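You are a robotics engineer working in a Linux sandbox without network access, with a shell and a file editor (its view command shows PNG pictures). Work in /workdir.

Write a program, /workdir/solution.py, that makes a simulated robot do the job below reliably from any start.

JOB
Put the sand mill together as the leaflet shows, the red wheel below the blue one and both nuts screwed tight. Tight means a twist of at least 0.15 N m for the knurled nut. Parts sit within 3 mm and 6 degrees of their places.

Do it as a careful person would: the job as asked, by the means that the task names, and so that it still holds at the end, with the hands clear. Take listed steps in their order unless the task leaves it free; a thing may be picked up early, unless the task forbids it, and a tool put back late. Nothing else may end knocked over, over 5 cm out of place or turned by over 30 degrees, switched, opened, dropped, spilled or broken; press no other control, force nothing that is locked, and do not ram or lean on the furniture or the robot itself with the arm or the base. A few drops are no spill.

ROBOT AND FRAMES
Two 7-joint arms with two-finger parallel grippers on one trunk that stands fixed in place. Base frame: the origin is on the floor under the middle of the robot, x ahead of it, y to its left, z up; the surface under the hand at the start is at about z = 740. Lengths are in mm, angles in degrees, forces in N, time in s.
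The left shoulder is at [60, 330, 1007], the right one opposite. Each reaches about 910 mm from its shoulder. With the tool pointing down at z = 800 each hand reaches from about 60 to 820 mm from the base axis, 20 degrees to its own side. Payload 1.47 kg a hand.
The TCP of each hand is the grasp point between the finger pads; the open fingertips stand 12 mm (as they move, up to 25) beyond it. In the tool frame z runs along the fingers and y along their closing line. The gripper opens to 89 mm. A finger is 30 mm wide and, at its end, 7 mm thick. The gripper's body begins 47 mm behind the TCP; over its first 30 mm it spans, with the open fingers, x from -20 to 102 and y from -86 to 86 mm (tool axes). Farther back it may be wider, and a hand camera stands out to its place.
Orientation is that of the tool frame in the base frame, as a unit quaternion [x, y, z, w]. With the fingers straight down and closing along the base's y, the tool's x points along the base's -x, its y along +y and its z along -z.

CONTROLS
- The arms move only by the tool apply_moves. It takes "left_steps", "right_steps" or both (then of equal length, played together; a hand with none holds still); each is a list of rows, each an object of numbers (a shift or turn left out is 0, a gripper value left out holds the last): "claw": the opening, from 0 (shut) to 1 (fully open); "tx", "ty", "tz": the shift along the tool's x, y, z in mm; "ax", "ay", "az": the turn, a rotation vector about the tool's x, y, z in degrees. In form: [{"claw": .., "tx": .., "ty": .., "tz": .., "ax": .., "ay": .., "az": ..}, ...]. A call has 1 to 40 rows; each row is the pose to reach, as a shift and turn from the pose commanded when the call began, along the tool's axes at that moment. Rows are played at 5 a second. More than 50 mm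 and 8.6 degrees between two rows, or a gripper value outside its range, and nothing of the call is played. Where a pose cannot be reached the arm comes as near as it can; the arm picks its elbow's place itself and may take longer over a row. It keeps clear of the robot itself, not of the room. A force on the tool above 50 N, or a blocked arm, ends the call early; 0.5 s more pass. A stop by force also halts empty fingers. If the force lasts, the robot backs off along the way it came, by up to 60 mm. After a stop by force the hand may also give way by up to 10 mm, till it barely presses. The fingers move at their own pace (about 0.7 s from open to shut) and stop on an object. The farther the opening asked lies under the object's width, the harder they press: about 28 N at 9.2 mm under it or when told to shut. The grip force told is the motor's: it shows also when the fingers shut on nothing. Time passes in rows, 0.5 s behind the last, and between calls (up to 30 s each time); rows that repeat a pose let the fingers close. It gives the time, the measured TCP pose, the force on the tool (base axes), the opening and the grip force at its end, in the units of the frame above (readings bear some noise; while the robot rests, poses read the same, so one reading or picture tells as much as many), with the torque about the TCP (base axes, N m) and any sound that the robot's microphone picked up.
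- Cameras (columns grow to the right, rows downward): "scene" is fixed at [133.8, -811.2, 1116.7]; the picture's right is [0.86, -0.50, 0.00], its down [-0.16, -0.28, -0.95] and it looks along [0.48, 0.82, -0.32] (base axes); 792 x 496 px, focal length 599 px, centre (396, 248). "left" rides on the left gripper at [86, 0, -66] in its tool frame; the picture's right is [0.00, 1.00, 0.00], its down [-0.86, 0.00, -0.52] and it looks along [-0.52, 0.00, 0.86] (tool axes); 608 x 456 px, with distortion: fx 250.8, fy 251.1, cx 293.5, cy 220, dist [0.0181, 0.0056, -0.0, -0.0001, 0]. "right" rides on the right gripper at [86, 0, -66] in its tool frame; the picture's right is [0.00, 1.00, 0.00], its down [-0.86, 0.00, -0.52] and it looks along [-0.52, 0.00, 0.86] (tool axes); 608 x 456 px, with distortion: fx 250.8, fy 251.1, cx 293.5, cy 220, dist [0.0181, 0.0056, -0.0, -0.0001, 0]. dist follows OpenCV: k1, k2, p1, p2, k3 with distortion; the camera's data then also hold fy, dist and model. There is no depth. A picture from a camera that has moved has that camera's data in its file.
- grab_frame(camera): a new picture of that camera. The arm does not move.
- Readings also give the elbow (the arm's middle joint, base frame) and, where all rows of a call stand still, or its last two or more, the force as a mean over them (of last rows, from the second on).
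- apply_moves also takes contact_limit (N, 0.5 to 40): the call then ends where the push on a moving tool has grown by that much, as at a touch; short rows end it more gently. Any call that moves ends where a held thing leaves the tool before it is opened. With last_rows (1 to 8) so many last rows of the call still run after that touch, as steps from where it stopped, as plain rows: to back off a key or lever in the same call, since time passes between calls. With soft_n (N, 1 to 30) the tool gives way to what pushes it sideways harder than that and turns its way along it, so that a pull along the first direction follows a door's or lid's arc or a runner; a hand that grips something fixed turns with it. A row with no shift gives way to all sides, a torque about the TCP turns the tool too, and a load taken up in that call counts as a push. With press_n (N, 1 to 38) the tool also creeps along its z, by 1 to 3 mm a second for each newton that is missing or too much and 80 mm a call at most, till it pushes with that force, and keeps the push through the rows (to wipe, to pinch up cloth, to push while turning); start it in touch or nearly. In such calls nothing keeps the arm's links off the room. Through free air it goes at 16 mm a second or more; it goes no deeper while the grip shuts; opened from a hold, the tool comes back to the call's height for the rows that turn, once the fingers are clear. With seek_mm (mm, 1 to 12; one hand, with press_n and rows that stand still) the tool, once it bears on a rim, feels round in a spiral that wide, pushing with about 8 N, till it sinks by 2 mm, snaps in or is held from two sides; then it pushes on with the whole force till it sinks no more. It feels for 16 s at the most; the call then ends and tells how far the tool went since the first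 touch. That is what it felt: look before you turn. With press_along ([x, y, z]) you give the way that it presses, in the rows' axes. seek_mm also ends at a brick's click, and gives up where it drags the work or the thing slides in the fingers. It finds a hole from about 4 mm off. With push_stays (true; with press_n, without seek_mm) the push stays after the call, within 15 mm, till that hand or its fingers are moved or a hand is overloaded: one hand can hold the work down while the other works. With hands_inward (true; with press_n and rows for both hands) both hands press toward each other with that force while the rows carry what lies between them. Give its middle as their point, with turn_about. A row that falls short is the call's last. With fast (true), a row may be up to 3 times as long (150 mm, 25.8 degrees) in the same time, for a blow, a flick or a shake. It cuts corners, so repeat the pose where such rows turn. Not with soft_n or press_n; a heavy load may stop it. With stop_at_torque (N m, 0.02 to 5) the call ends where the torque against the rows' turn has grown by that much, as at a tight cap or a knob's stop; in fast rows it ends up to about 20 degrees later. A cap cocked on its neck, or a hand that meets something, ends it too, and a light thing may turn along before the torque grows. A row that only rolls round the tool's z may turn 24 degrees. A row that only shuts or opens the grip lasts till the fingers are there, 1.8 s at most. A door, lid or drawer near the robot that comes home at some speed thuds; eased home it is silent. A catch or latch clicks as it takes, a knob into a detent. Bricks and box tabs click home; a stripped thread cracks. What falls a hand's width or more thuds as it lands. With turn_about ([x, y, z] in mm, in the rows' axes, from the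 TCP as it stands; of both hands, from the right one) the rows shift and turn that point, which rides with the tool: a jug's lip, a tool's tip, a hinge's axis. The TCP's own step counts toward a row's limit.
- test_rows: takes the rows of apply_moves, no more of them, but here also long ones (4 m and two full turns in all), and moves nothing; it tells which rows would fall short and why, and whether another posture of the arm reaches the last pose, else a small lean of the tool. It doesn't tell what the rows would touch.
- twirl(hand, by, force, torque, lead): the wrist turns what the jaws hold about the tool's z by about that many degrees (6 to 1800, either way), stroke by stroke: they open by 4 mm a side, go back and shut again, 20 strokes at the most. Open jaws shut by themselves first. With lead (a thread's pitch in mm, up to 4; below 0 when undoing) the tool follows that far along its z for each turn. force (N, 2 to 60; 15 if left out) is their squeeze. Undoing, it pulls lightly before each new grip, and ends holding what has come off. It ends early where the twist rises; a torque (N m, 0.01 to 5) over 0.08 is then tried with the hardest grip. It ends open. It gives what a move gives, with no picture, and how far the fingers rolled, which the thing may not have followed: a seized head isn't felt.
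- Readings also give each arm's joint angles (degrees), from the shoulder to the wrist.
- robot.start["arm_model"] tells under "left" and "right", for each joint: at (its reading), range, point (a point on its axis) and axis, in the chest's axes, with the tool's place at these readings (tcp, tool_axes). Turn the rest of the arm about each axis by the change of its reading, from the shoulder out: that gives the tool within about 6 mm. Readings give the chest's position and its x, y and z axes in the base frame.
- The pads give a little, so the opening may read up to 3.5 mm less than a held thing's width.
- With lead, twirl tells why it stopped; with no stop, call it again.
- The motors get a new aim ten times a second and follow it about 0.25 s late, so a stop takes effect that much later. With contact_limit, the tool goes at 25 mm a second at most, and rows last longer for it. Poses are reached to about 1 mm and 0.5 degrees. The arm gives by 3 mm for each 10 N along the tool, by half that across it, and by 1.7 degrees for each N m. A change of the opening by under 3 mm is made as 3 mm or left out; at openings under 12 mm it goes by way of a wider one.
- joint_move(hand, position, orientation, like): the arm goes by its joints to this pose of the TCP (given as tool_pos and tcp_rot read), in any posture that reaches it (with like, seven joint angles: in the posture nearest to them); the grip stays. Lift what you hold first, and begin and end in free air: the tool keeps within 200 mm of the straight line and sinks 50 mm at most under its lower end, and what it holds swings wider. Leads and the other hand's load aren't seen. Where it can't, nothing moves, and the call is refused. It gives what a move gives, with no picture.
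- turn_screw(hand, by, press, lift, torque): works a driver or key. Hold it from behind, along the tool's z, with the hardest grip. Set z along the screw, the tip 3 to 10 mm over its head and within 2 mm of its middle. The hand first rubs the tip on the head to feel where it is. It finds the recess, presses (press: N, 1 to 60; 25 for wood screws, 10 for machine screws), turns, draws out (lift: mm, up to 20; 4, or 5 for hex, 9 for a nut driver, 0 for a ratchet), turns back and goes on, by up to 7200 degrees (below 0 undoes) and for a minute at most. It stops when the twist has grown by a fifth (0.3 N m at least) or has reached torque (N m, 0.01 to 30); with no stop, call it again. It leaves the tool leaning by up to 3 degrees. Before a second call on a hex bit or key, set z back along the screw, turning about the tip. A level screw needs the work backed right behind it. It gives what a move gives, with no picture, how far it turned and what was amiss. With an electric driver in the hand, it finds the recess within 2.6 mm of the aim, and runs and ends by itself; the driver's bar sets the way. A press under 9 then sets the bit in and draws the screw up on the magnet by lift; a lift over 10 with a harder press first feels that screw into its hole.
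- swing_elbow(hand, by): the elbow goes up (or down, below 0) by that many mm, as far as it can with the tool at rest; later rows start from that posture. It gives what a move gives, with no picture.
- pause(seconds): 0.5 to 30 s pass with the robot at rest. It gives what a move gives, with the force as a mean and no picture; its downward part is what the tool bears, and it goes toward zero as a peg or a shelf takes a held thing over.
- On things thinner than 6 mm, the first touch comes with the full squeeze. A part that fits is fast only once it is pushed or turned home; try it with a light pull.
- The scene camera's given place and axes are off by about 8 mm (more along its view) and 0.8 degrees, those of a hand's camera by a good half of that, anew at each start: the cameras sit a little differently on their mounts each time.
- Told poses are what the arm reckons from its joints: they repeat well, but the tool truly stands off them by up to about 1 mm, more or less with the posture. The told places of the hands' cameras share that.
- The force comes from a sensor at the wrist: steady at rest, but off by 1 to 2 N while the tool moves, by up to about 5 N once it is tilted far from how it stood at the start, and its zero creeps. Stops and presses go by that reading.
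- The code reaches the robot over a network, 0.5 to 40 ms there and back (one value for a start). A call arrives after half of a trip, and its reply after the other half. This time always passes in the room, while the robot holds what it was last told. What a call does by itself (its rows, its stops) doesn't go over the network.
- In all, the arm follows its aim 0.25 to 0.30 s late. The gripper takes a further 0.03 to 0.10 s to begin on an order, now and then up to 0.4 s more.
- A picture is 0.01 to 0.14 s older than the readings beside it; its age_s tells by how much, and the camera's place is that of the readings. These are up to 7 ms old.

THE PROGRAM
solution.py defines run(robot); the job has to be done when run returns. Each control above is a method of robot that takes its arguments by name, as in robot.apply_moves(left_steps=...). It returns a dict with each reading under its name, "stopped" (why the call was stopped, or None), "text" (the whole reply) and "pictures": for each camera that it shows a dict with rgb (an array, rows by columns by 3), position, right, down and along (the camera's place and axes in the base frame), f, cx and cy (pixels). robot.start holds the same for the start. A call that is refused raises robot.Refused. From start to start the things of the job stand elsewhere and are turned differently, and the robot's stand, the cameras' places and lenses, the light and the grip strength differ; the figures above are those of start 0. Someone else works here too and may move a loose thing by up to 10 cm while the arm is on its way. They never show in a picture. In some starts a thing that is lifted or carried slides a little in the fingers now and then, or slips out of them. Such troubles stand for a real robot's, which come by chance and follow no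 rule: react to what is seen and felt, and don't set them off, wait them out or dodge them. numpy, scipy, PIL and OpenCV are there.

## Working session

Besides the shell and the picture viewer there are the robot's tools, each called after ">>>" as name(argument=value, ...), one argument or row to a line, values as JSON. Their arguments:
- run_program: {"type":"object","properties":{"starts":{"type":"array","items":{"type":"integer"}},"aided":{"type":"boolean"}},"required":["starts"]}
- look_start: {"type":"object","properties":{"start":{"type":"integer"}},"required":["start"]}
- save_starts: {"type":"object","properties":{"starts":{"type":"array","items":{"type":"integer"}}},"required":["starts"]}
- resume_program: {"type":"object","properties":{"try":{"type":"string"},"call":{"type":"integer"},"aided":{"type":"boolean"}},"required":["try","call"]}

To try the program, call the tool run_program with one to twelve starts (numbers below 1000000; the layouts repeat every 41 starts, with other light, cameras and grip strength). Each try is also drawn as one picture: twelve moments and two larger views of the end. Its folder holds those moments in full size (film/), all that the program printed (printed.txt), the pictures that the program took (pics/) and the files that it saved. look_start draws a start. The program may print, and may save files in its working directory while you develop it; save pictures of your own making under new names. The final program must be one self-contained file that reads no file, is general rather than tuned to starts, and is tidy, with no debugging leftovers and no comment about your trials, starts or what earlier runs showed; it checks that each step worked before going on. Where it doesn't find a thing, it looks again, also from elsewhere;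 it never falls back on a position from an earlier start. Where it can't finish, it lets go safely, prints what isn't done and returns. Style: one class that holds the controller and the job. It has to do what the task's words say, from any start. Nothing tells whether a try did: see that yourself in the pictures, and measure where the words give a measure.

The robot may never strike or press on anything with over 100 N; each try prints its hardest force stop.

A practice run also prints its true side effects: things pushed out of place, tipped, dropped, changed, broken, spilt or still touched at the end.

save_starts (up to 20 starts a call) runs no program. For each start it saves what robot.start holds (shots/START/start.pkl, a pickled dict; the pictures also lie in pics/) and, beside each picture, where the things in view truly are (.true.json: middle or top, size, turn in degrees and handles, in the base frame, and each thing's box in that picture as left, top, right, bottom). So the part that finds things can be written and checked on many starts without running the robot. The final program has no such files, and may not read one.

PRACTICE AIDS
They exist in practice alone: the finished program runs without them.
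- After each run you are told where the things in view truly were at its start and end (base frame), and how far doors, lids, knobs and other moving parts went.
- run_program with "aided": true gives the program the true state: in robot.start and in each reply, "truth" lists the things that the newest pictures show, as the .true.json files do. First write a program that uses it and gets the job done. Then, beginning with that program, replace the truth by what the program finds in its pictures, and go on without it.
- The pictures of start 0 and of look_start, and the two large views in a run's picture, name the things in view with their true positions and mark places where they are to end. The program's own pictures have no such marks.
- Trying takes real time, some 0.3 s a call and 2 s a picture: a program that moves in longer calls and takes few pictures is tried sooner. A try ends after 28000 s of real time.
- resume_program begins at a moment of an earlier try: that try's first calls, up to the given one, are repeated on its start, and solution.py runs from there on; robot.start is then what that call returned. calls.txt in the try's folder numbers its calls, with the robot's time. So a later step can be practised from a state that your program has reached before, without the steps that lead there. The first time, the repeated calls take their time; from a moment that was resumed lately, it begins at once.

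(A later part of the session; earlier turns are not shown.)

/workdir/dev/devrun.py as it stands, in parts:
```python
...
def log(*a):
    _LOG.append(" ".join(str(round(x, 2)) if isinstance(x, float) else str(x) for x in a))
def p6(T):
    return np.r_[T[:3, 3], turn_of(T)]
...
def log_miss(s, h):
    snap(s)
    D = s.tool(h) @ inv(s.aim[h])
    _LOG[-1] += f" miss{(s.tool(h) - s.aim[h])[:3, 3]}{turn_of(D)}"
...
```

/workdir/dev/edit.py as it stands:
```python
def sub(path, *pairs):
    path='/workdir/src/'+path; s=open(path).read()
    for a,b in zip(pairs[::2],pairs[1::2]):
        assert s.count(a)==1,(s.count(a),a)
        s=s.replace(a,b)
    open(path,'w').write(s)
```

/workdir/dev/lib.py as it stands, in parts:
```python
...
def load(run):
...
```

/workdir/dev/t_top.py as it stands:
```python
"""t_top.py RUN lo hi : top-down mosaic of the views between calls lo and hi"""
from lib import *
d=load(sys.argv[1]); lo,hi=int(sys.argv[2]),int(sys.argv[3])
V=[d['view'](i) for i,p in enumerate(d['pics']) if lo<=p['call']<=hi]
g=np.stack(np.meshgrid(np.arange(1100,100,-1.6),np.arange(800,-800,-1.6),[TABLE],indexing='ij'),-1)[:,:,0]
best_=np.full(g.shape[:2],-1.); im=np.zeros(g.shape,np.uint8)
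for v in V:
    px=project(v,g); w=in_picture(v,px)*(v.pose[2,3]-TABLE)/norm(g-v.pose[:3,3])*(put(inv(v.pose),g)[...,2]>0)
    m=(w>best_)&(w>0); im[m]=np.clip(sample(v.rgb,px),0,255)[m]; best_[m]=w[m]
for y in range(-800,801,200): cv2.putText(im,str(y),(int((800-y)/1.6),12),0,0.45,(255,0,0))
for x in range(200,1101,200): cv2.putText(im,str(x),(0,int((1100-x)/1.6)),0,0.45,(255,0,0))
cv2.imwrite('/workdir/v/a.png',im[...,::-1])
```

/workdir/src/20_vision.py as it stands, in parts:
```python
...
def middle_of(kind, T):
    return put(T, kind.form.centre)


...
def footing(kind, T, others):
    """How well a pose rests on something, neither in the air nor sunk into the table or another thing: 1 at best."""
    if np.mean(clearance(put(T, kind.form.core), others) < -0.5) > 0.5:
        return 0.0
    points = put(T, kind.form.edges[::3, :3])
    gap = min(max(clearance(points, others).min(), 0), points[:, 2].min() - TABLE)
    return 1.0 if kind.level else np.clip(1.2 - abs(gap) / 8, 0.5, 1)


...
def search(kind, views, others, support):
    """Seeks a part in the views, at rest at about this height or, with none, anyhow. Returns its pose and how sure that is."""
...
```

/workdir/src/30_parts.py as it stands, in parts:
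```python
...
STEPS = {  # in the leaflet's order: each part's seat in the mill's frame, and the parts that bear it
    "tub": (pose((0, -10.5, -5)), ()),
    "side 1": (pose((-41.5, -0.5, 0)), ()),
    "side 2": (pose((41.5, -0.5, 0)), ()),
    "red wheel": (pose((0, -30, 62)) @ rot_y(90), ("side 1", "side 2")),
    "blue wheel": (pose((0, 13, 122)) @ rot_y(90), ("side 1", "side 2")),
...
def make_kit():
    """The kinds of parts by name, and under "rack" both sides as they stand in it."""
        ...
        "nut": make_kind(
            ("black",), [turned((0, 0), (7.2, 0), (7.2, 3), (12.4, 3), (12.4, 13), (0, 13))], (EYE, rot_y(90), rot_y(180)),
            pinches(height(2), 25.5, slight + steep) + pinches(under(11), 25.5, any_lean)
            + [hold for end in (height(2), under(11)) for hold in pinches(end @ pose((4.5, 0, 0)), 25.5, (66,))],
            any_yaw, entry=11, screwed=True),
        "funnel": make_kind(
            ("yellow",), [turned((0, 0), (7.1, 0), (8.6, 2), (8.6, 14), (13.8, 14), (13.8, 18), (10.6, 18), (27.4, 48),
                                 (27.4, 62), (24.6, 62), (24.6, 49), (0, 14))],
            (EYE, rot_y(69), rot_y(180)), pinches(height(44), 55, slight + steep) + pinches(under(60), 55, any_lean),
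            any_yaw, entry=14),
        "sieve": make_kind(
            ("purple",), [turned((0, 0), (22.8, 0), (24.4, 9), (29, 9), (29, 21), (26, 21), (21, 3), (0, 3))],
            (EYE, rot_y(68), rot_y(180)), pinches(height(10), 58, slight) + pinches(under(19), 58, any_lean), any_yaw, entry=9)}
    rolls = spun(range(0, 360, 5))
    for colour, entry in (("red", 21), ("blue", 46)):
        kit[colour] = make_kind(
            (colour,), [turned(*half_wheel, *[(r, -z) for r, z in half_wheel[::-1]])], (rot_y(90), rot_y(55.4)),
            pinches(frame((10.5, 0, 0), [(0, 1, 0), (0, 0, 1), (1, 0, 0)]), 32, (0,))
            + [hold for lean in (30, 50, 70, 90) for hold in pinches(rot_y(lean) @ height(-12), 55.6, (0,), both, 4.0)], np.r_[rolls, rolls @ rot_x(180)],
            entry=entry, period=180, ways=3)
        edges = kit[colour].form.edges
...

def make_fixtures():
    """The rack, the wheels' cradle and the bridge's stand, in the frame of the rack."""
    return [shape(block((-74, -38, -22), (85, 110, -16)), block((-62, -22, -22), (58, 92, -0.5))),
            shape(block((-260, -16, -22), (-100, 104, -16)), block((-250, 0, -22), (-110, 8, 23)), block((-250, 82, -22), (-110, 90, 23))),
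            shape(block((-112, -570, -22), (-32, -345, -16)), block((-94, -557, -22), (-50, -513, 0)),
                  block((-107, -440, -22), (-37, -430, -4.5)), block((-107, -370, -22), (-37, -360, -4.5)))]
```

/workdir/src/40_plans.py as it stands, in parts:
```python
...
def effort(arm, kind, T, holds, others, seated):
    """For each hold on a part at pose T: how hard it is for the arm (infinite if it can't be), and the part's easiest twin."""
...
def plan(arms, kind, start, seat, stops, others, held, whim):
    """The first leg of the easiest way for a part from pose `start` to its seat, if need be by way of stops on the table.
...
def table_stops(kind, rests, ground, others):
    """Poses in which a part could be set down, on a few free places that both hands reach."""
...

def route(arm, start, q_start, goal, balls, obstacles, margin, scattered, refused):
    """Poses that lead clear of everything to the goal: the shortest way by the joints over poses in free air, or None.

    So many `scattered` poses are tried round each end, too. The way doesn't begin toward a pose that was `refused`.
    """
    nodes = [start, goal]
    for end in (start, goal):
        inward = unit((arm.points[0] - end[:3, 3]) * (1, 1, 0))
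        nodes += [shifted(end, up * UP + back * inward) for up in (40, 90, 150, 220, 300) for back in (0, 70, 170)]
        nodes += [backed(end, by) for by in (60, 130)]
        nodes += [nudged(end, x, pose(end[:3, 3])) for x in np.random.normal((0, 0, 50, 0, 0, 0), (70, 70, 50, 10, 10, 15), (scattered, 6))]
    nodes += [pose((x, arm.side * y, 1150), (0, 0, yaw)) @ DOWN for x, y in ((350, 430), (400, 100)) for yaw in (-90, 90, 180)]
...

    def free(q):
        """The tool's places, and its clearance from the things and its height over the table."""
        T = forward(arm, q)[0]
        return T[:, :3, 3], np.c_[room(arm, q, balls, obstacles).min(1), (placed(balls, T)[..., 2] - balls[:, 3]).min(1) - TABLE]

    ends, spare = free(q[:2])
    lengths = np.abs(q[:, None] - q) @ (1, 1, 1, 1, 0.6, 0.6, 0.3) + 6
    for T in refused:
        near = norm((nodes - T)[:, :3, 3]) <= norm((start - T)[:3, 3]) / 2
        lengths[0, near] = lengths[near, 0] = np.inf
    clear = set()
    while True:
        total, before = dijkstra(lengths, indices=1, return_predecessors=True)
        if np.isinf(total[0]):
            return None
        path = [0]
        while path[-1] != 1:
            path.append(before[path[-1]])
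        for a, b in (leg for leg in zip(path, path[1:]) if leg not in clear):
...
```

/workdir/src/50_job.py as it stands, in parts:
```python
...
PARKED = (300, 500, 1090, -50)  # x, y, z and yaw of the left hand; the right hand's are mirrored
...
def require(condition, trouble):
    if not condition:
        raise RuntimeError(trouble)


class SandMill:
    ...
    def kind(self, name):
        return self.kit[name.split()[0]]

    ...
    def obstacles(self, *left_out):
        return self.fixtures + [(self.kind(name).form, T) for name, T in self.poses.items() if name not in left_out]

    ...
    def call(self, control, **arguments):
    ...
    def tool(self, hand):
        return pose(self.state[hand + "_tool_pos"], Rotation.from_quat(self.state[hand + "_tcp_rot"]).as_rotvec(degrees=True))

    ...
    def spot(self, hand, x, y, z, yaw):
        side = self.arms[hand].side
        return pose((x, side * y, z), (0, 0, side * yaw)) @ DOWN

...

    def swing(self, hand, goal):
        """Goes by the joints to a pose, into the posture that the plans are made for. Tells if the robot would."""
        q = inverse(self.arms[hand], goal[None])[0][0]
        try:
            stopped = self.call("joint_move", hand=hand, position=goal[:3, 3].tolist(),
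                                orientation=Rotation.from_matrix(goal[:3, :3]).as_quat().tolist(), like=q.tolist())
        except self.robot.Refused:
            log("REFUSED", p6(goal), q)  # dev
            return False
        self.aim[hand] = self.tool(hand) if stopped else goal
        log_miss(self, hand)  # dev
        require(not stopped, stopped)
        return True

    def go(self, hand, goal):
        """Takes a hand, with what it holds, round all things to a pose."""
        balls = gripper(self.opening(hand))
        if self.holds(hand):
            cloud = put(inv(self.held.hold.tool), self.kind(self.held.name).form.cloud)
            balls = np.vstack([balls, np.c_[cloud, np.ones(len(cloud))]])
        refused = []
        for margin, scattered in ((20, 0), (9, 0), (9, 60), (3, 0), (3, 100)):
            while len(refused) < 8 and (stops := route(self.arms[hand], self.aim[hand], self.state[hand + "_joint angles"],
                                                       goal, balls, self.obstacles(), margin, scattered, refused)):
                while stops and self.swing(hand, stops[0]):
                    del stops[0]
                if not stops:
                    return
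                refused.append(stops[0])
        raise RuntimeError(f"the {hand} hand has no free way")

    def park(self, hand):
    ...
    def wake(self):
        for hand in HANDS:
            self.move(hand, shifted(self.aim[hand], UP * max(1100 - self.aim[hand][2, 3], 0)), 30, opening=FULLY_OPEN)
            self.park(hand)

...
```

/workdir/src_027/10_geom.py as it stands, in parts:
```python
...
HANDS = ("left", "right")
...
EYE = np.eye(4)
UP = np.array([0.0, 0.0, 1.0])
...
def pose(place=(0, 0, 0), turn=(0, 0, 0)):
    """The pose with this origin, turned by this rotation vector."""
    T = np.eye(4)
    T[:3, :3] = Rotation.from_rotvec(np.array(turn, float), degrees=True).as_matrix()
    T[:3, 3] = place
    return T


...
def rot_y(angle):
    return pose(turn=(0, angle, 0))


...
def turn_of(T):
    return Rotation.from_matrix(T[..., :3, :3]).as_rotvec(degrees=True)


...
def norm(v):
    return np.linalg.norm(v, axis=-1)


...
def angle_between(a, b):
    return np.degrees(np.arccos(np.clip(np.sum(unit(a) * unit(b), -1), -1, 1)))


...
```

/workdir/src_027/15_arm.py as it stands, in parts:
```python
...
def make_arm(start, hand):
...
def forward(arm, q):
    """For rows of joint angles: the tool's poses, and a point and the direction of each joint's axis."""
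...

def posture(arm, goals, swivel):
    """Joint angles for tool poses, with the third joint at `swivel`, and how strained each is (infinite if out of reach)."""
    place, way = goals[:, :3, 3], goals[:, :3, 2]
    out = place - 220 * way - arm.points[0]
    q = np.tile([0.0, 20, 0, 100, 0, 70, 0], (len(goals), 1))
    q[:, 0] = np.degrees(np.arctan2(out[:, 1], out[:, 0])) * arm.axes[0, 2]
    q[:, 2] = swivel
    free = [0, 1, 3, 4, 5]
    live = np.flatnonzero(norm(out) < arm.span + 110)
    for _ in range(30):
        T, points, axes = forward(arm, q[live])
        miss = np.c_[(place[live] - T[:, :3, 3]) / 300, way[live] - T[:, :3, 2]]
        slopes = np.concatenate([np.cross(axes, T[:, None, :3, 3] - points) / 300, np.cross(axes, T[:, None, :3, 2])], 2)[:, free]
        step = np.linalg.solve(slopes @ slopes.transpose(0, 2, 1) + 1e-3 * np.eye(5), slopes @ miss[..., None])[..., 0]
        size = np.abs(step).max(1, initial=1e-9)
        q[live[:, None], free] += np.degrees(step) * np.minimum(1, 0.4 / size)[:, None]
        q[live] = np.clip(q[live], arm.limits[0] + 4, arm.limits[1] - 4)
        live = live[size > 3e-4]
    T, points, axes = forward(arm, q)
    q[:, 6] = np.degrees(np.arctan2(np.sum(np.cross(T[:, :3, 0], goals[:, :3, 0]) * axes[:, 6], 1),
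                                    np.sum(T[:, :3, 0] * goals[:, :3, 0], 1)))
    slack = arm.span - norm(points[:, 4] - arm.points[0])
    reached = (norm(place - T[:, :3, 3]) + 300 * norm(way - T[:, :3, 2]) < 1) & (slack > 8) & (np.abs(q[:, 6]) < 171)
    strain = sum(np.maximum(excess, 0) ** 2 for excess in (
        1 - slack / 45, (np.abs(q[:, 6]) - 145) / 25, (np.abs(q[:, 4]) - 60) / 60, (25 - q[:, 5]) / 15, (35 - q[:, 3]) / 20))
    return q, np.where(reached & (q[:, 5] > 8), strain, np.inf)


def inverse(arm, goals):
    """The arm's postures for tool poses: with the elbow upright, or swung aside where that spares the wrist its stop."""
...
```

View /workdir/v/a.png

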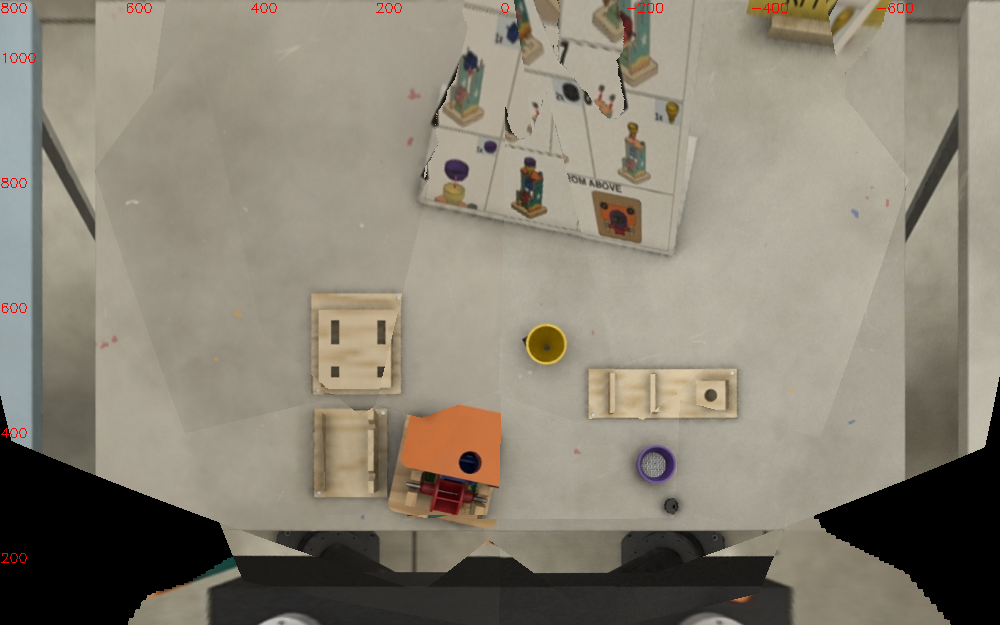

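```bash
cd /workdir && python - <<'E'
import sys; sys.path.insert(0,'dev')
from edit import sub
sub('50_job.py','''        except self.robot.Refused:
            log("REFUSED", p6(goal), q)  # dev
''','''        except self.robot.Refused:
            log("REFUSED", p6(goal), q, __import__("sys").exc_info()[1])  # dev
''')
E
cat > dev/x_ref.py <<'E'
def dev_main(m):
    m.wake()
    G=[("right",(324,128,1010,134,-35,87)),("left",(354,-188,1011,-133,-35,-87)),("left",(368,-179,1000,20,158,-3)),("left",(517,57,1010,-123,-51,-80)),("left",(532,62,1010,44,-107,28)),("left",(626,20,1010,-102,122,21)),("right",(626,20,1010,-102,122,21))]
    for hand,g in G:
        T=pose(g[:3],g[3:]); q=inverse(m.arms[hand],T[None])[0][0]
        for like in (q.tolist(),None):
            try:
                kw=dict(like=like) if like else {}
                m.call("joint_move",hand=hand,position=T[:3,3].tolist(),orientation=Rotation.from_matrix(T[:3,:3]).as_quat().tolist(),**kw)
                print(hand,g[:3],"ok",np.round(q),m.state[hand+"_joint angles"]); m.aim[hand]=T; break
            except m.robot.Refused as e: print(hand,g[:3],bool(like),np.round(q),str(e)[:300])
        m.swing(hand,m.spot(hand,*PARKED))
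E
./build.sh dev/x_ref.py
```

```text
1853 solution.py
```

>>> run_program(
  starts=[21],
)

```text
start 21: the program ran to its end; ended at 53 s after 20 calls; force stops 0; side effects: none; picture: runs/029_start21/film.png
truly, at the start (base frame, mm): mill base middle [555.0, 74.0, 751.0], turned -60.0 degrees; catch tub middle [381.0, -159.0, 755.0], turned 11.0 degrees; mill side middle [592.0, 315.0, 847.0], turned -90.0 degrees; mill side middle [592.0, 245.0, 847.0], turned -90.0 degrees; paddle wheel middle [540.0, 406.0, 768.0], turned 111.0 degrees; paddle wheel middle [403.0, 136.0, 768.0], turned -83.0 degrees; mill bridge middle [520.0, -160.0, 763.0], turned -87.0 degrees; mill funnel middle [650.0, -256.0, 771.0], turned 9.0 degrees; mill sieve middle [373.0, -18.0, 750.0], turned 49.0 degrees; knurled nut middle [634.0, -74.0, 746.0], turned 75.0 degrees; knurled nut middle [608.0, -146.0, 746.0], turned 49.0 degrees
truly, at the end (base frame, mm): mill base middle [555.0, 74.0, 751.0], turned -60.0 degrees; catch tub middle [381.0, -159.0, 755.0], turned 11.0 degrees; mill side middle [592.0, 315.0, 847.0], turned -90.0 degrees; mill side middle [592.0, 245.0, 847.0], turned -90.0 degrees; paddle wheel middle [540.0, 406.0, 768.0], turned 111.0 degrees; paddle wheel middle [403.0, 136.0, 768.0], turned -83.0 degrees; mill bridge middle [520.0, -160.0, 763.0], turned -87.0 degrees; mill funnel middle [650.0, -256.0, 771.0], turned 9.0 degrees; mill sieve middle [373.0, -18.0, 750.0], turned 49.0 degrees; knurled nut middle [634.0, -74.0, 746.0], turned 75.0 degrees; knurled nut middle [608.0, -146.0, 746.0], turned 49.0 degrees
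right (324, 128, 1010) True [ 84.  26.   0.  93. -57.  97. 126.] it found no way there; nothing moved
right (324, 128, 1010) False [ 84.  26.   0.  93. -57.  97. 126.] it found no way there; nothing moved
left (354, -188, 1011) True [ 82.  40.   0.  72. -59. 101. 118.] it found no way there; nothing moved
left (354, -188, 1011) False [ 82.  40.   0.  72. -59. 101. 118.] it found no way there; nothing moved
left (368, -179, 1000) ok [  64.   13.    0.  100.  -20.   55. -121.] [59.9, 13.3, 4.6, 99.7, -20.7, 55.4, -120.1]
left (517, 57, 1010) ok [ 55.  17.   0. 107. -65.  85. 124.] [53.9, 16.4, 0.9, 107.0, -64.8, 85.2, 124.0]
left (532, 62, 1010) ok [   8.   42.    0.   67.   52.  114. -125.] [6.1, 41.9, 2.9, 67.5, 50.4, 112.7, -124.7]
left (626, 20, 1010) ok [ 38.  59.   0.  23. -23. 108. -68.] [42.9, 58.0, -22.0, 25.5, -5.2, 105.8, -71.6]
right (626, 20, 1010) ok [ 26.  26.   0.  82.  22.  58. 117.] [26.0, 25.9, 0.4, 81.6, 22.0, 58.2, 117.3]
t 52.9 cpu 1 pics 0
```

```bash
cd /workdir && cat > dev/t_ref.py <<'E'
from lib import *
import re
d=load('028_start21'); arms={h:make_arm(d['start'],h) for h in HANDS}
OK=[];NO=[]
num=lambda s:[float(x) for x in re.findall(r'-?\d+\.?\d*',s)]
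for f in sorted(glob.glob('/workdir/runs/02[2-8]*/log.txt')):
    L=open(f).read().split('\n'); last={}
    for i,l in enumerate(L):
        m=re.search(r'(joint_move|apply_moves) ([lr]) .*pos(\[.*?\]) q(\[.*?\])',l)
        if m:
            h='left' if m[2]=='l' else 'right'; last[h]=num(m[4])
            if m[1]=='joint_move': OK.append((h,num(m[4])))
        if l.startswith('REFUSED'):
            a=num(l); q=np.array(a[6:13]); h=min(HANDS,key=lambda h:norm(forward(arms[h],q[None])[0][0,:3,3]-a[:3]))
            later=any('joint_move' in x and norm(np.array(num(re.search(r'pos(\[.*?\])',x)[1]))-a[:3])<3 for x in L[i:i+25] if ' pos[' in x)
            NO.append((f.split('/')[3],h,q,last.get(h),later,a[:3]))
def feat(h,q):
    T,J,_=forward(arms[h],np.array(q,float)[None]); w=J[0,5]; s=arms[h].side
    return np.r_[w[0],w[1]*s,w[2],angle_between(T[0,:3,2],-UP)]
F=np.array([np.r_[feat(h,q),q[0]*(1 if h=='right' else 1),q[1:]] for h,q in OK])
print(len(OK),len(NO)); print(np.percentile(F,(0,0.1,1,50,99,99.9,100),axis=0).round())
seen=set()
for r,h,q,q0,later,p in NO:
    k=(r,tuple(np.round(q/5)))
    if k in seen: continue
    seen.add(k); print(r[:3],r[9:],h[0],'later' if later else 'NEVER',np.round(p).astype(int),q.round().astype(int),'wrist',feat(h,q).round().astype(int),'dq',(q-q0).round().astype(int))
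E
python dev/t_ref.py | sed 's/  */ /g' | cut -c1-150 | head -70
```

```text
6130 147
[[ 96. -275. 927. 0. -41. -53. -45. 41. -108. 18. -160.]
 [ 169. -212. 947. 0. -37. -36. -10. 45. -67. 22. -152.]
 [ 234. -125. 1035. 0. -37. -36. -3. 53. -42. 29. -151.]
 [ 441. 194. 1315. 1. 17. 6. 0. 99. 0. 81. 72.]
 [ 632. 473. 1400. 65. 62. 52. 7. 146. 44. 97. 151.]
 [ 656. 597. 1503. 66. 72. 58. 13. 161. 75. 116. 152.]
 [ 668. 656. 1592. 67. 87. 62. 17. 172. 110. 147. 162.]]
024 15 r NEVER [ 521 -78 1083] [ 25 6 0 93 9 78 113] wrist [ 451 149 1321 10] dq [ 29 12 3 -61 27 43 180]
024 16 l NEVER [ 419 -160 1015] [ 58 14 0 96 -16 56 -129] wrist [ 309 -69 1231 20] dq [ 36 -16 -1 24 -31 -9 -258]
024 16 l NEVER [ 419 -160 945] [ 58 17 0 103 -19 46 -126] wrist [ 313 -68 1162 20] dq [ 36 3 -1 15 -35 -19 -254]
024 16 l NEVER [ 419 -160 885] [ 57 22 0 107 -22 38 -122] wrist [ 317 -66 1104 20] dq [ 36 19 0 25 -37 -43 -254]
024 6 r NEVER [ 525 36 1070] [ 41 17 0 81 -7 75 -136] wrist [ 427 14 1304 10] dq [ 13 -28 4 7 -16 22 -286]
028 21 r NEVER [325 129 881] [ 83 37 0 97 -57 89 138] wrist [ 124 -186 1033 66] dq [ 59 3 0 36 -35 -4 207]
028 21 r NEVER [325 129 791] [ 82 47 0 94 -58 84 145] wrist [ 129 -191 948 66] dq [ 57 27 -1 25 -35 -16 215]
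028 21 r NEVER [ 325 129 1011] [ 84 26 0 93 -57 97 126] wrist [ 114 -179 1152 66] dq [ 36 44 -1 28 -26 -50 195]
028 21 r later [ 379 -175 791] [ -4 29 0 128 50 80 -160] wrist [455 358 956 66] dq [ 2 40 0 26 50 -9 -283]
028 21 l NEVER [ 314 -195 938] [ 86 44 0 75 -56 99 127] wrist [ 105 -248 1081 66] dq [ 30 14 -2 -25 -55 50 129]
028 21 l NEVER [ 284 -132 938] [ 88 31 0 95 -54 96 135] wrist [ 81 -188 1087 66] dq [ 32 1 -2 -5 -53 47 137]
028 21 l NEVER [ 314 -195 828] [ 85 55 0 74 -56 93 135] wrist [ 112 -252 978 66] dq [ 29 30 -2 -23 -55 36 137]
028 21 l NEVER [ 314 -195 878] [ 85 49 0 75 -56 95 132] wrist [ 109 -250 1025 66] dq [ 29 24 -2 -22 -55 38 134]
028 21 l NEVER [ 314 -195 788] [ 85 59 0 72 -56 91 138] wrist [ 113 -253 940 66] dq [ 29 38 -3 -17 -55 21 140]
028 21 l NEVER [ 314 -197 788] [ 85 62 0 68 -54 94 137] wrist [ 116 -263 939 66] dq [ 53 73 -2 -30 -54 1 13]
028 21 l NEVER [ 314 -198 788] [ 85 63 0 66 -54 95 137] wrist [ 116 -267 939 66] dq [ 53 74 -2 -32 -54 2 13]
028 30 r NEVER [ 340 -136 795] [ 24 -1 0 152 40 39 51] wrist [ 317 215 1040 24] dq [ 32 -27 0 49 -35 -30 175]
028 30 l NEVER [351 -45 831] [ 73 47 0 87 -42 100 148] wrist [ 217 -197 990 66] dq [ 5 15 -3 -3 -22 25 190]
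028 30 l later [351 -45 791] [ 73 51 0 86 -42 97 150] wrist [ 219 -198 952 66] dq [ 5 21 -4 -1 -22 17 193]
028 31 l later [406 -40 795] [ 54 32 0 102 -19 64 -35] wrist [ 356 -75 1045 24] dq [ -7 -4 1 7 31 -32 -176]
028 33 l later [ 368 -180 885] [ 63 21 0 109 -23 39 -116] wrist [ 275 -84 1106 20] dq [ 32 -22 -1 50 -41 -41 -197]
028 33 l NEVER [ 368 -180 835] [ 62 25 0 110 -27 33 -112] wrist [ 280 -83 1058 20] dq [ 31 -19 -1 60 -44 -53 -195]
028 33 l later [ 368 -180 795] [ 61 30 0 110 -30 29 -108] wrist [ 285 -82 1019 20] dq [ 32 -4 -2 68 -48 -75 -195]
028 33 l NEVER [ 368 -180 1095] [ 64 12 0 85 -16 70 -127] wrist [ 262 -88 1312 20] dq [ 36 -4 -1 23 -34 -33 -213]
028 33 l NEVER [ 282 -150 1008] [ 89 30 0 87 -55 102 127] wrist [ 72 -201 1150 66] dq [ 27 2 -1 -25 -23 72 233]
028 33 l NEVER [ 311 -214 878] [ 86 53 0 69 -56 97 130] wrist [ 104 -266 1023 66] dq [ 26 29 -3 -43 -27 62 240]
028 33 l NEVER [ 282 -150 878] [ 88 40 0 91 -54 93 138] wrist [ 81 -208 1030 66] dq [ 28 16 -3 -21 -25 58 248]
028 33 l NEVER [ 311 -214 938] [ 86 48 0 68 -56 100 125] wrist [ 100 -264 1079 66] dq [ 26 24 -3 -44 -27 65 235]
028 33 l NEVER [ 311 -214 828] [ 86 59 0 68 -56 95 133] wrist [ 106 -268 976 66] dq [ 27 39 -5 -42 -30 55 245]
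028 33 l NEVER [ 282 -150 828] [ 87 46 0 90 -54 90 142] wrist [ 84 -210 983 66] dq [ 23 30 0 -18 -32 46 259]
028 33 l NEVER [ 311 -214 788] [ 85 63 0 65 -56 93 135] wrist [ 108 -269 938 66] dq [ 22 49 -2 -40 -36 43 254]
028 33 l NEVER [ 305 -208 828] [ 86 52 0 80 -59 88 135] wrist [ 97 -239 977 66] dq [ 54 63 -2 -18 -59 -5 11]
028 33 l NEVER [ 355 -188 1011] [ 82 39 0 73 -59 100 119] wrist [ 139 -236 1145 66] dq [ 48 6 -2 9 -34 14 201]
028 33 l NEVER [ 355 -188 831] [ 81 54 0 76 -59 90 134] wrist [ 151 -243 980 66] dq [ 45 57 -4 -3 -34 -18 220]
028 33 l NEVER [ 355 -188 791] [ 81 58 0 74 -59 88 136] wrist [ 153 -245 942 66] dq [ 39 70 -2 -6 -33 -28 222]
028 33 l NEVER [ 355 -188 941] [ 82 43 0 76 -59 95 126] wrist [ 144 -239 1082 66] dq [ 51 54 -2 -22 -59 2 2]
028 37 r NEVER [350 -13 835] [ 56 16 0 119 -19 64 -33] wrist [ 301 -22 1087 24] dq [ 5 1 1 -9 50 -11 -175]
028 37 r later [397 39 795] [ 55 31 0 103 -19 64 -34] wrist [ 347 -74 1046 24] dq [ 0 17 -3 -22 45 -18 -175]
028 37 l NEVER [458 -52 941] [ 66 34 0 92 -58 92 131] wrist [ 272 -157 1087 66] dq [ 30 25 0 -47 -8 66 211]
028 37 l NEVER [ 407 -4 1011] [ 70 17 0 105 -56 96 129] wrist [ 220 -108 1156 66] dq [ 33 8 0 -34 -6 70 209]
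028 37 l NEVER [335 66 941] [ 75 8 0 128 -52 91 143] wrist [ 161 -44 1097 66] dq [ 38 -1 0 -11 -2 65 223]
028 37 l NEVER [458 -52 831] [ 66 45 0 91 -59 86 140] wrist [ 280 -160 984 66] dq [ 30 42 -2 -48 -17 55 227]
028 37 l NEVER [407 -4 881] [ 69 29 0 109 -57 87 142] wrist [ 232 -113 1036 66] dq [ 33 26 -2 -30 -15 56 229]
028 37 l NEVER [458 -52 791] [ 66 50 0 90 -59 84 142] wrist [ 283 -161 946 66] dq [ 29 52 -3 -48 -23 48 236]
028 38 l later [349 -93 795] [ 48 28 0 109 27 55 49] wrist [ 381 -20 1040 24] dq [ 35 27 -5 -16 -54 -5 169]
028 38 l NEVER [ 518 58 1011] [ 55 16 0 107 -65 85 124] wrist [ 326 -45 1150 66] dq [-11 -5 -2 -13 -28 41 189]
028 38 l NEVER [518 58 941] [ 54 22 0 110 -66 81 132] wrist [ 333 -47 1088 66] dq [-12 6 -3 -9 -32 32 200]
028 38 l NEVER [518 58 791] [ 53 40 0 107 -70 74 146] wrist [347 -54 949 66] dq [-11 36 -6 1 -44 3 227]
028 38 l NEVER [625 57 791] [ 6 56 0 79 67 79 -135] wrist [625 268 940 66] dq [ 13 67 0 -23 67 -10 -258]
028 38 r later [626 21 795] [ 28 41 0 92 33 36 103] wrist [ 533 80 1014 24] dq [ 16 -7 -2 15 -35 -40 225]
028 38 l NEVER [532 62 941] [ 8 45 0 73 50 107 -132] wrist [ 637 247 1088 66] dq [ -10 6 -1 -19 19 58 -212]
028 38 l NEVER [532 62 831] [ 9 55 0 73 49 100 -140] wrist [640 240 985 66] dq [ -9 20 0 -18 19 47 -223]
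028 38 l later [532 62 791] [ 9 59 0 72 48 98 -142] wrist [641 238 946 66] dq [ -8 29 1 -18 20 38 -226]
```

```bash
cd /workdir && grep -l -i "refus\|no way there" runs/0*/printed.txt runs/0[01]*/log.txt runs/02[01]*/log.txt 2>/dev/null | head -20; for f in $(grep -l -i "no way there" runs/02[01]*/log.txt | head -4); do echo $f; grep -B3 -m1 -i "no way there" $f | sed 's/  */ /g; s/\.[0-9]*//g' | cut -c1-140; done
```

```text
runs/021_start24/printed.txt
runs/021_start5/printed.txt
runs/021_start8/printed.txt
runs/029_start21/printed.txt
runs/010_start4/log.txt
runs/021_start24/log.txt
runs/021_start5/log.txt
runs/021_start8/log.txt
runs/021_start24/log.txt
 grip [-0 0 -0 0 -0 0 ] 0
plan bridge left 5 [ 472 -257 819 122 121 -10] [576 3 947 5 170 -0] True
 #252 420s cpu35 joint_move l n0 pos[472, -246, 877] q[53, 48, -1, 63, 7, 62, 139] F[1, 0, -0] M[-0, 0, -0] w58/27 miss[ 0 0 -1][0 0 0]
SETBACK it found no way there; nothing moved
runs/021_start5/log.txt
review nut 2 0 0
plan tub right 12 [ 300 -500 1090 -76 163 0 ] [463 -28 769 26 150 -6] False
 #357 619s cpu46 joint_move l n0 pos[300, 499, 1090] q[-36, -36, 0, 128, 0, 87, 95] F[0, -0, 0] M[0, -0, 0] w88/0 miss[ 0 -0 0][-0 -0 0 ]
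SETBACK it found no way there; nothing moved
runs/021_start8/log.txt
 follow 0 0 [ 0 -0 -0]
 grip [-0 -0 0 -0 0 0] 0
plan tub right 6 [ 454 -257 800 92 134 -16] [ 569 75 792 -128 104 22] True
SETBACK it found no way there; nothing moved
```

```bash
cd /workdir && for s in 30 31 37 32; do echo == $s; grep -nE "^found (nut|fun|sie)|^rough |^close |^plan (nut|fun|sie)|SETBACK|DROP |shove" runs/028_start$s/log.txt | sed 's/  */ /g; s/\(\.[0-9]\)[0-9]*/\1/g' | awk '/DROP/{n=0; delete a} {a[n++]=$0} END{for(i=0;i<n&&i<9;i++)print a[i]}' | cut -c1-130; done
```

```text
== 30
831:DROP sieve
835:SETBACK the sieve has slipped out of the fingers
869:found sieve [ 555.7 -107.6 731.1 0.7 -1.6 -2.0] 0.4
885:rough sieve [ 555.7 -107.6 731.1 0.7 -1.6 -2.0] 0.4
930:close sieve [ 555.2 -107.6 761. -1.4 179.9 -0. ] 0.5
931:plan sieve right 6.3 [ 555.4 -107.7 767.0 40.2 155.3 -7.1 ] [360.0 -30.1 767.0 81.0 140.3 -14.2] False
932:SETBACK no hand could bring the sieve to its place
962:plan sieve left 6.4 [ 555.3 -107.9 766.9 -63.3 148.2 11.2] [ 359.9 -29.8 767.0 -145.5 84.0 25.6] False
963:SETBACK no hand could bring the sieve to its place
== 31
934:DROP sieve
937:SETBACK the sieve has slipped out of the fingers
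979:found sieve [ 431.3 -148.9 761. -3.6 179.9 0. ] 0.6
1003:rough sieve [ 431.3 -148.9 761. -3.6 179.9 0. ] 0.6
1039:close sieve [ 431.6 -147.6 761.8 -0.9 178.8 -1.1] 0.4
1040:plan sieve left 5.9 [ 431.3 -147.5 767.9 176.7 0.7 -29.2] [ 409.8 -19.8 767.0 -157.1 65.1 27.7] False
1041:SETBACK no hand could bring the sieve to its place
1071:plan sieve left 6.2 [ 430.5 -148.7 767.6 176.6 2.4 -29.2] [360.1 70.0 767.0 -41.5 155.0 7.3] False
1072:SETBACK no hand could bring the sieve to its place
== 37
829:DROP funnel
833:SETBACK the funnel has slipped out of the fingers
869:found funnel [715.9 -94.1 748.2 -47.2 57.2 68.9] 0.7
870:shove funnel right [-31.8 -31.8 0. ] [724.5 -55.2 823.2 -81.0 140.3 14.2]
879:SETBACK no hand could bring the funnel to its place
914:found funnel [714.2 -92.9 748.2 -49.5 56.3 74.0] 0.7
915:shove funnel right [-22.5 -38.9 0. ] [719.7 -53.5 823.2 -81.0 140.3 14.2]
924:SETBACK no hand could bring the funnel to its place
959:found funnel [714.7 -92.7 748.2 -49.9 56.0 74.2] 0.8
== 32
668:DROP nut 2
672:SETBACK the nut 2 has slipped out of the fingers
712:found nut 2 [ 383.3 -628.2 752.4 -80.4 61.3 80.4] 0.4
729:rough nut 2 [ 383.3 -628.2 752.4 -80.4 61.3 80.4] 0.4
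765:close nut 2 [811.0 -11.6 789.5 71.4 38.7 -96.1] 0.5
766:shove nut 2 right [-45. 0. 0.] [802.7 -17.2 832.4 169.1 -0. 61.5]
775:SETBACK no hand could bring the nut 2 to its place
815:found nut 2 [ 355.2 -561.4 754.2 -16.1 82.9 17.7] 0.5
840:rough nut 2 [ 355.2 -561.4 754.2 -16.1 82.9 17.7] 0.5
```

```bash
cd /workdir && cat > dev/t_way.py <<'E'
"""t_way.py RUN part [call]: the planner's tables at the last (or a given) moment"""
from lib import *
kit=make_kit(); d=load(sys.argv[1]); name=sys.argv[2].replace('_',' '); s=d['snap'][int(sys.argv[3]) if len(sys.argv)>3 else max(c for c,s in d['snap'].items() if name in s['poses'])]; kind=kit[name.split()[0]]
P=s['poses']; O=d['fixtures']+[(kit[n.split()[0]].form,T) for n,T in P.items() if n!=name]; arms={h:make_arm(d['start'],h) for h in HANDS}
seat=P['base']@STEPS[name][0]; print(p6(P[name]))
for h in HANDS:
    for T,seated in ((P[name],False),(seat,True)): print(h,seated,effort(arms[h],kind,T,kind.holds,O,seated)[0].round(1))
for rest in kind.rests:
    st=table_stops(kind,[rest],s['ground'],O)
    if st: print(np.round(turn_of(rest)),len(st),sorted({tuple(np.round(middle_of(kind,T)[:2])) for T in st}),np.min([effort(arms[h],kind,T,kind.holds,O,False)[0] for T in st for h in HANDS],0).round(1))
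t=time.time(); leg=plan(arms,kind,P[name],seat,table_stops(kind,kind.rests,s['ground'],O),O,None,0); print(leg and (leg.effort,leg.hand,p6(leg.end)),time.time()-t)
E
python dev/t_way.py 028_start30 sieve | sed 's/np.float64//g'; python dev/t_way.py 028_start37 funnel| sed 's/np.float64//g'
```

```text
[ 555.19 -107.97  761.11   -0.38  179.82    0.36]
left False [inf inf inf inf inf inf inf 1.1 0.9 0.9 inf 2.2 3.9]
left True [0.7 0.6 0.6 0.8 0.8 1.3 1.3 inf inf inf inf inf inf]
right False [inf inf inf inf inf inf inf 1.1 0.9 0.9 inf 2.2 3.6]
right True [0.7 0.6 0.6 0.8 0.8 1.3 1.3 inf inf inf inf inf inf]
[0. 0. 0.] 3 [((310.0), (50.0)), ((330.0), (-120.0)), ((360.0), (-30.0))] [0.3 0.4 0.4 0.6 0.6 1.1 1.1 inf inf inf inf inf inf]
[ 0. 68.  0.] 27 [((310.0), (50.0)), ((330.0), (-120.0)), ((360.0), (-30.0))] [4.2 3.1 inf 2.2 inf 1.4 1.4 inf inf inf 4.3 inf inf]
[  0. 180.   0.] 3 [((310.0), (50.0)), ((330.0), (-120.0)), ((360.0), (-30.0))] [inf inf inf inf inf inf inf 1.2 0.9 0.9 inf 2.2 3.6]
None 10.404338836669922
[716.25 -92.41 748.27 -50.75  55.32  74.16]
left False [inf inf inf inf inf inf inf inf inf inf inf inf inf inf inf inf inf]
left True [0.4 0.4 0.4 0.7 0.7 1.2 1.2 2.  2.  3.3 3.3 inf inf inf inf inf inf]
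right False [inf inf inf inf inf inf inf inf inf inf inf inf inf inf inf inf inf]
right True [0.8 0.5 0.5 0.7 0.7 1.2 1.2 2.  2.  3.3 3.3 inf inf inf inf inf inf]
[0. 0. 0.] 3 [((400.0), (20.0)), ((460.0), (90.0)), ((720.0), (-200.0))] [0.4 0.4 0.4 0.7 0.7 1.2 1.2 2.  2.  3.6 3.3 inf inf inf inf inf inf]
[ 0. 69.  0.] 27 [((400.0), (20.0)), ((460.0), (90.0)), ((720.0), (-200.0))] [4.5 3.3 inf 2.4 inf 1.5 1.5 0.8 0.8 0.4 0.4 inf inf inf 4.3 inf inf]
[  0. 180.   0.] 3 [((400.0), (20.0)), ((460.0), (90.0)), ((720.0), (-200.0))] [inf inf inf inf inf inf inf inf inf inf inf 1.2 0.9 0.9 inf 2.2 3.6]
None 9.7227144241333
```

```bash
cd /workdir && grep -n "look" runs/028_start37/log.txt | awk -F'[#: ]+' '$1>833 && $1<869 {printf "%s ", $2}'; echo; grep -n "look" runs/028_start32/log.txt | awk -F'[#: ]+' '$1>672 && $1<712 {printf "%s ", $2}'; echo; sed -n '870,879p' runs/028_start37/log.txt | sed 's/  */ /g; s/\(\.[0-9]\)[0-9]*/\1/g; s/q\[[^]]*\]//' | cut -c1-160
```

```text
425 427 429 431 433 436 438 440 442 444 
322 324 326 328 330 333 335 337 339 341 
shove funnel right [-31.8 -31.8 0. ] [724.5 -55.2 823.2 -81.0 140.3 14.2]
 #445 1146.8s cpu209 apply_moves r n2 pos[419.8, -129.7, 1070.3]  F[0.9, 0.5, 0.6] M[-0.0, 0.1, 0.0] w0.0/21.9 miss[-0.2 0.3 0.3][-0.1 -0.1 -0.2]
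 #446 1153.2s cpu209 joint_move r n0 pos[659.8, -81.9, 1013.7]  F[0.9, 0.1, 0.6] M[-0.0, 0.1, 0.0] w0.0/22.9 miss[-0.0 0.0 0.4][0.1 0.1 0.1]
 #447 1154.4s cpu209 joint_move r n0 pos[724.4, -55.4, 863.4]  F[0.8, 0.3, 0.4] M[-0.0, 0.0, 0.0] w0.0/22.0 miss[-0.1 -0.1 0.1][0.1 0.2 0.1]
 #448 1160.0s cpu209 apply_moves r n33 {'contact_limit': 3} pos[724.8, -55.4, 818.9]  F[0.4, 0.4, 1.4] M[-0.0, 0.0, 0.0] w0.0/22.4 stopped in row 25 (right hand
 TEXT ["stopped in row 25 (right hand): the force on the tool changed by as much as was asked; the commanded pose now lies on the row's line, as far along as th
 #449 1163.7s cpu209 apply_moves r n16 {'press_n': 3, 'press_along': [0.3, -0.0, 0.9]} pos[692.5, -87.1, 803.8]  F[0.9, 0.6, 0.5] M[-0.0, 0.1, 0.0] w0.0/22.3 mi
 #450 1165.1s cpu209 apply_moves r n4 pos[692.0, -87.1, 844.2]  F[0.5, -0.1, 0.5] M[-0.0, 0.0, 0.0] w0.0/21.9 miss[-0.5 0. 0.4][-0.0 -0.1 -0.0]
 #451 1166.6s cpu209 apply_moves r n2 pos[692.1, -87.1, 844.1]  F[0.8, 0.0, 0.4] M[-0.0, 0.1, 0.0] w88.9/0.1 miss[-0.4 0. 0.3][-0.0 -0.1 -0.0]
SETBACK no hand could bring the funnel to its place
```

```bash
cd /workdir && python dev/t_top.py 028_start37 425 444; cp v/a.png v/b.png; python dev/t_top.py 028_start32 322 341; python - <<'E'
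import cv2,numpy as np
a,b=cv2.imread('v/a.png'),cv2.imread('v/b.png')
cv2.imwrite('v/a.png',np.vstack([b[100:560],a[:560]]))
E
```

```text
(no output)
```

View /workdir/v/a.png

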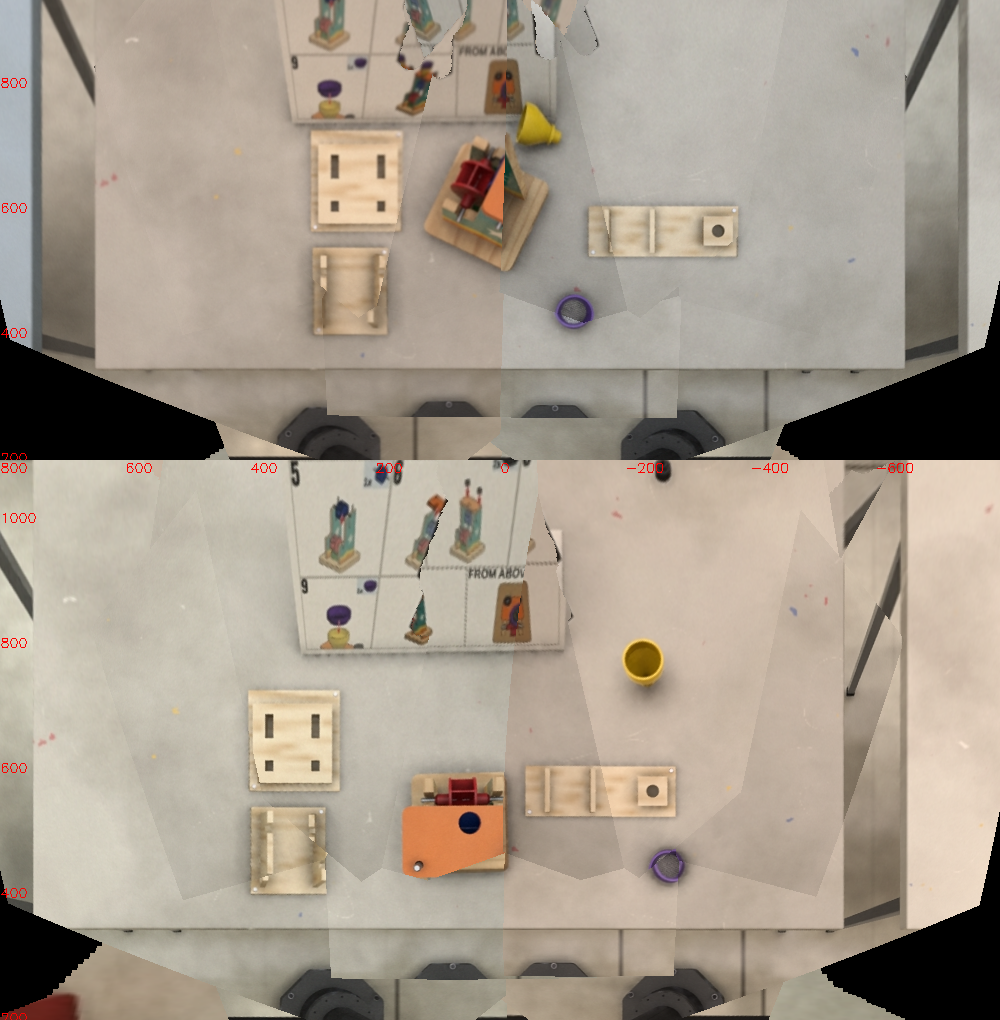

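```bash
cd /workdir && python - <<'E'
import sys; sys.path.insert(0,'dev')
from edit import sub
sub('50_job.py',
'''    def swing(self, hand, goal):
        """Goes by the joints to a pose, into the posture that the plans are made for. Tells if the robot would."""
''','''    def swing(self, hand, goal, halvings=2):
        """Goes by the joints to a pose, into the posture that the plans are made for; in halves if the robot won't at once."""
''',
'''            return False
        self.aim[hand] = self.tool(hand) if stopped else goal
        log_miss(self, hand)  # dev
        require(not stopped, stopped)
        return True
''','''            require(halvings, f"the {hand} arm can't get there")
            for stop in (forward(self.arms[hand], (q + self.state[hand + "_joint angles"])[None] / 2)[0][0], goal):
                self.swing(hand, stop, halvings - 1)
            return
        self.aim[hand] = self.tool(hand) if stopped else goal
        log_miss(self, hand)  # dev
        require(not stopped, stopped)
''',
'''        refused = []
        for margin, scattered in ((20, 0), (9, 0), (9, 60), (3, 0), (3, 100)):
            while len(refused) < 8 and (stops := route(self.arms[hand], self.aim[hand], self.state[hand + "_joint angles"],
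                                                       goal, balls, self.obstacles(), margin, scattered, refused)):
                while stops and self.swing(hand, stops[0]):
                    del stops[0]
                if not stops:
                    return
                refused.append(stops[0])
        raise RuntimeError(f"the {hand} hand has no free way")
''','''        routes = (route(self.arms[hand], self.aim[hand], self.state[hand + "_joint angles"], goal, balls, self.obstacles(), *care)
                  for care in ((20, 0), (9, 0), (9, 60), (3, 0), (3, 100)))
        stops = next(filter(None, routes), None)
        require(stops, f"the {hand} hand has no free way")
        for stop in stops:
            self.swing(hand, stop)
''')
sub('40_plans.py',
'margin, scattered, refused):','margin, scattered):',
'''are tried round each end, too. The way doesn't begin toward a pose that was `refused`.''','''are tried round each end, too.''',
'''    for T in refused:
        near = norm((nodes - T)[:, :3, 3]) <= norm((start - T)[:3, 3]) / 2
        lengths[0, near] = lengths[near, 0] = np.inf
''','')
sub('15_arm.py' if 'def posture' in open('src/15_arm.py').read() else '10_geom.py',
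'''        1 - slack / 45, (np.abs''','''        1 - slack / 45, (q[:, 0] - 58) / 12, (np.abs''',
'''reached & (q[:, 5] > 8)''','''reached & (q[:, 0] < 74) & (q[:, 5] > 8)''')
sub('30_parts.py','(EYE, rot_y(69), rot_y(180))','(EYE, rot_y(69), rot_y(88), rot_y(180))','(EYE, rot_y(68), rot_y(180))','(EYE, rot_y(82), rot_y(180))')
sub('20_vision.py','< -0.5) > 0.5:','< -0.5) > 0.25:')
E
python dev/t_flip.py funnel sieve | grep -v '^  '; python dev/t_way.py 028_start30 sieve | tail -1;  python dev/t_way.py 028_start31 sieve | tail -1; python dev/t_way.py 028_start21 nut_1 | tail -1; cd dev; python t_all.py 'range(0,41,2)' | cut -c1-150 & python t_all.py 'range(1,41,2)' | cut -c1-150 > /tmp/b.txt; wait; cat /tmp/b.txt
```

```text
funnel [0. 0. 0.] [0.4 0.4 0.4 0.7 0.7 1.2 1.2 2.  2.  3.6 3.3 inf inf inf inf inf inf]
funnel [ 0. 69.  0.] [4.5 3.3 inf 2.4 inf 1.5 1.5 0.8 0.8 0.4 0.4 inf inf inf 4.3 inf inf]
funnel [ 0. 88.  0.] [inf inf inf 4.3 inf 3.1 inf 1.9 2.2 1.  1.  inf inf inf 2.2 inf 1.1]
funnel [  0. 180.   0.] [inf inf inf inf inf inf inf inf inf inf inf 1.2 0.9 0.9 inf 2.2 3.6]
sieve [0. 0. 0.] [0.3 0.4 0.4 0.6 0.6 1.2 1.1 inf inf inf inf inf inf]
sieve [ 0. 82.  0.] [inf inf inf 3.6 inf 2.4 inf inf inf inf 2.7 inf 1.6]
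sieve [  0. 180.   0.] [inf inf inf inf inf inf inf 1.2 0.9 0.9 inf 2.2 3.6]
(np.float64(17.246098924644343), 'right', array([ 328.19, -109.76,  767.4 ,   56.52,   67.36,  -65.02])) 8.74404788017273
(np.float64(17.11047406031487), 'right', array([ 425.2 , -119.  ,  767.4 ,  -83.23,   48.05,   95.75])) 9.398313999176025
(np.float64(26.48155935173256), 'right', array([ 368.87, -153.6 ,  752.4 ,   61.86,   73.72,  -61.86])) 7.506791114807129
0 drag45 | nut 1* r 12 t20 16s
2 drag129 | nut 1 NONE 23s
4  10s
6 nut 1* l 12 t20 | nut 2* r 13 t20 13s
8  8s
10  6s
12  8s
14 drag27 | nut 2* l 12 t10 12s
16 nut 1* l 12 t10 | nut 2* l 12 t20 13s
18  7s
20 nut 2* r 12 t20 10s
22 drag109 8s
24  8s
26  7s
28  7s
30  8s
32 nut 1* l 12 t10 8s
34  6s
36 drag58 | nut 1* r 14 t32 10s
38  7s
40 drag75 | nut 2* r 13 t32 10s
1 nut 1* l 12 t10 | nut 2* l 12 t20 14s
3 nut 2* r 14 t32 10s
5  9s
7 drag76 | nut 2* r 12 t10 12s
9  8s
11  9s
13 drag76 | nut 1* r 12 t10 | nut 2* r 12 t10 13s
15  8s
17  8s
19  8s
21  9s
23 drag64 8s
25  7s
27  8s
29 nut 1* r 12 t10 | nut 2* r 12 t10 12s
31 nut 1* r 12 t10 | nut 2* r 12 t10 12s
33  8s
35  7s
37  7s
39 drag91 | nut 2* r 12 t10 10s
```

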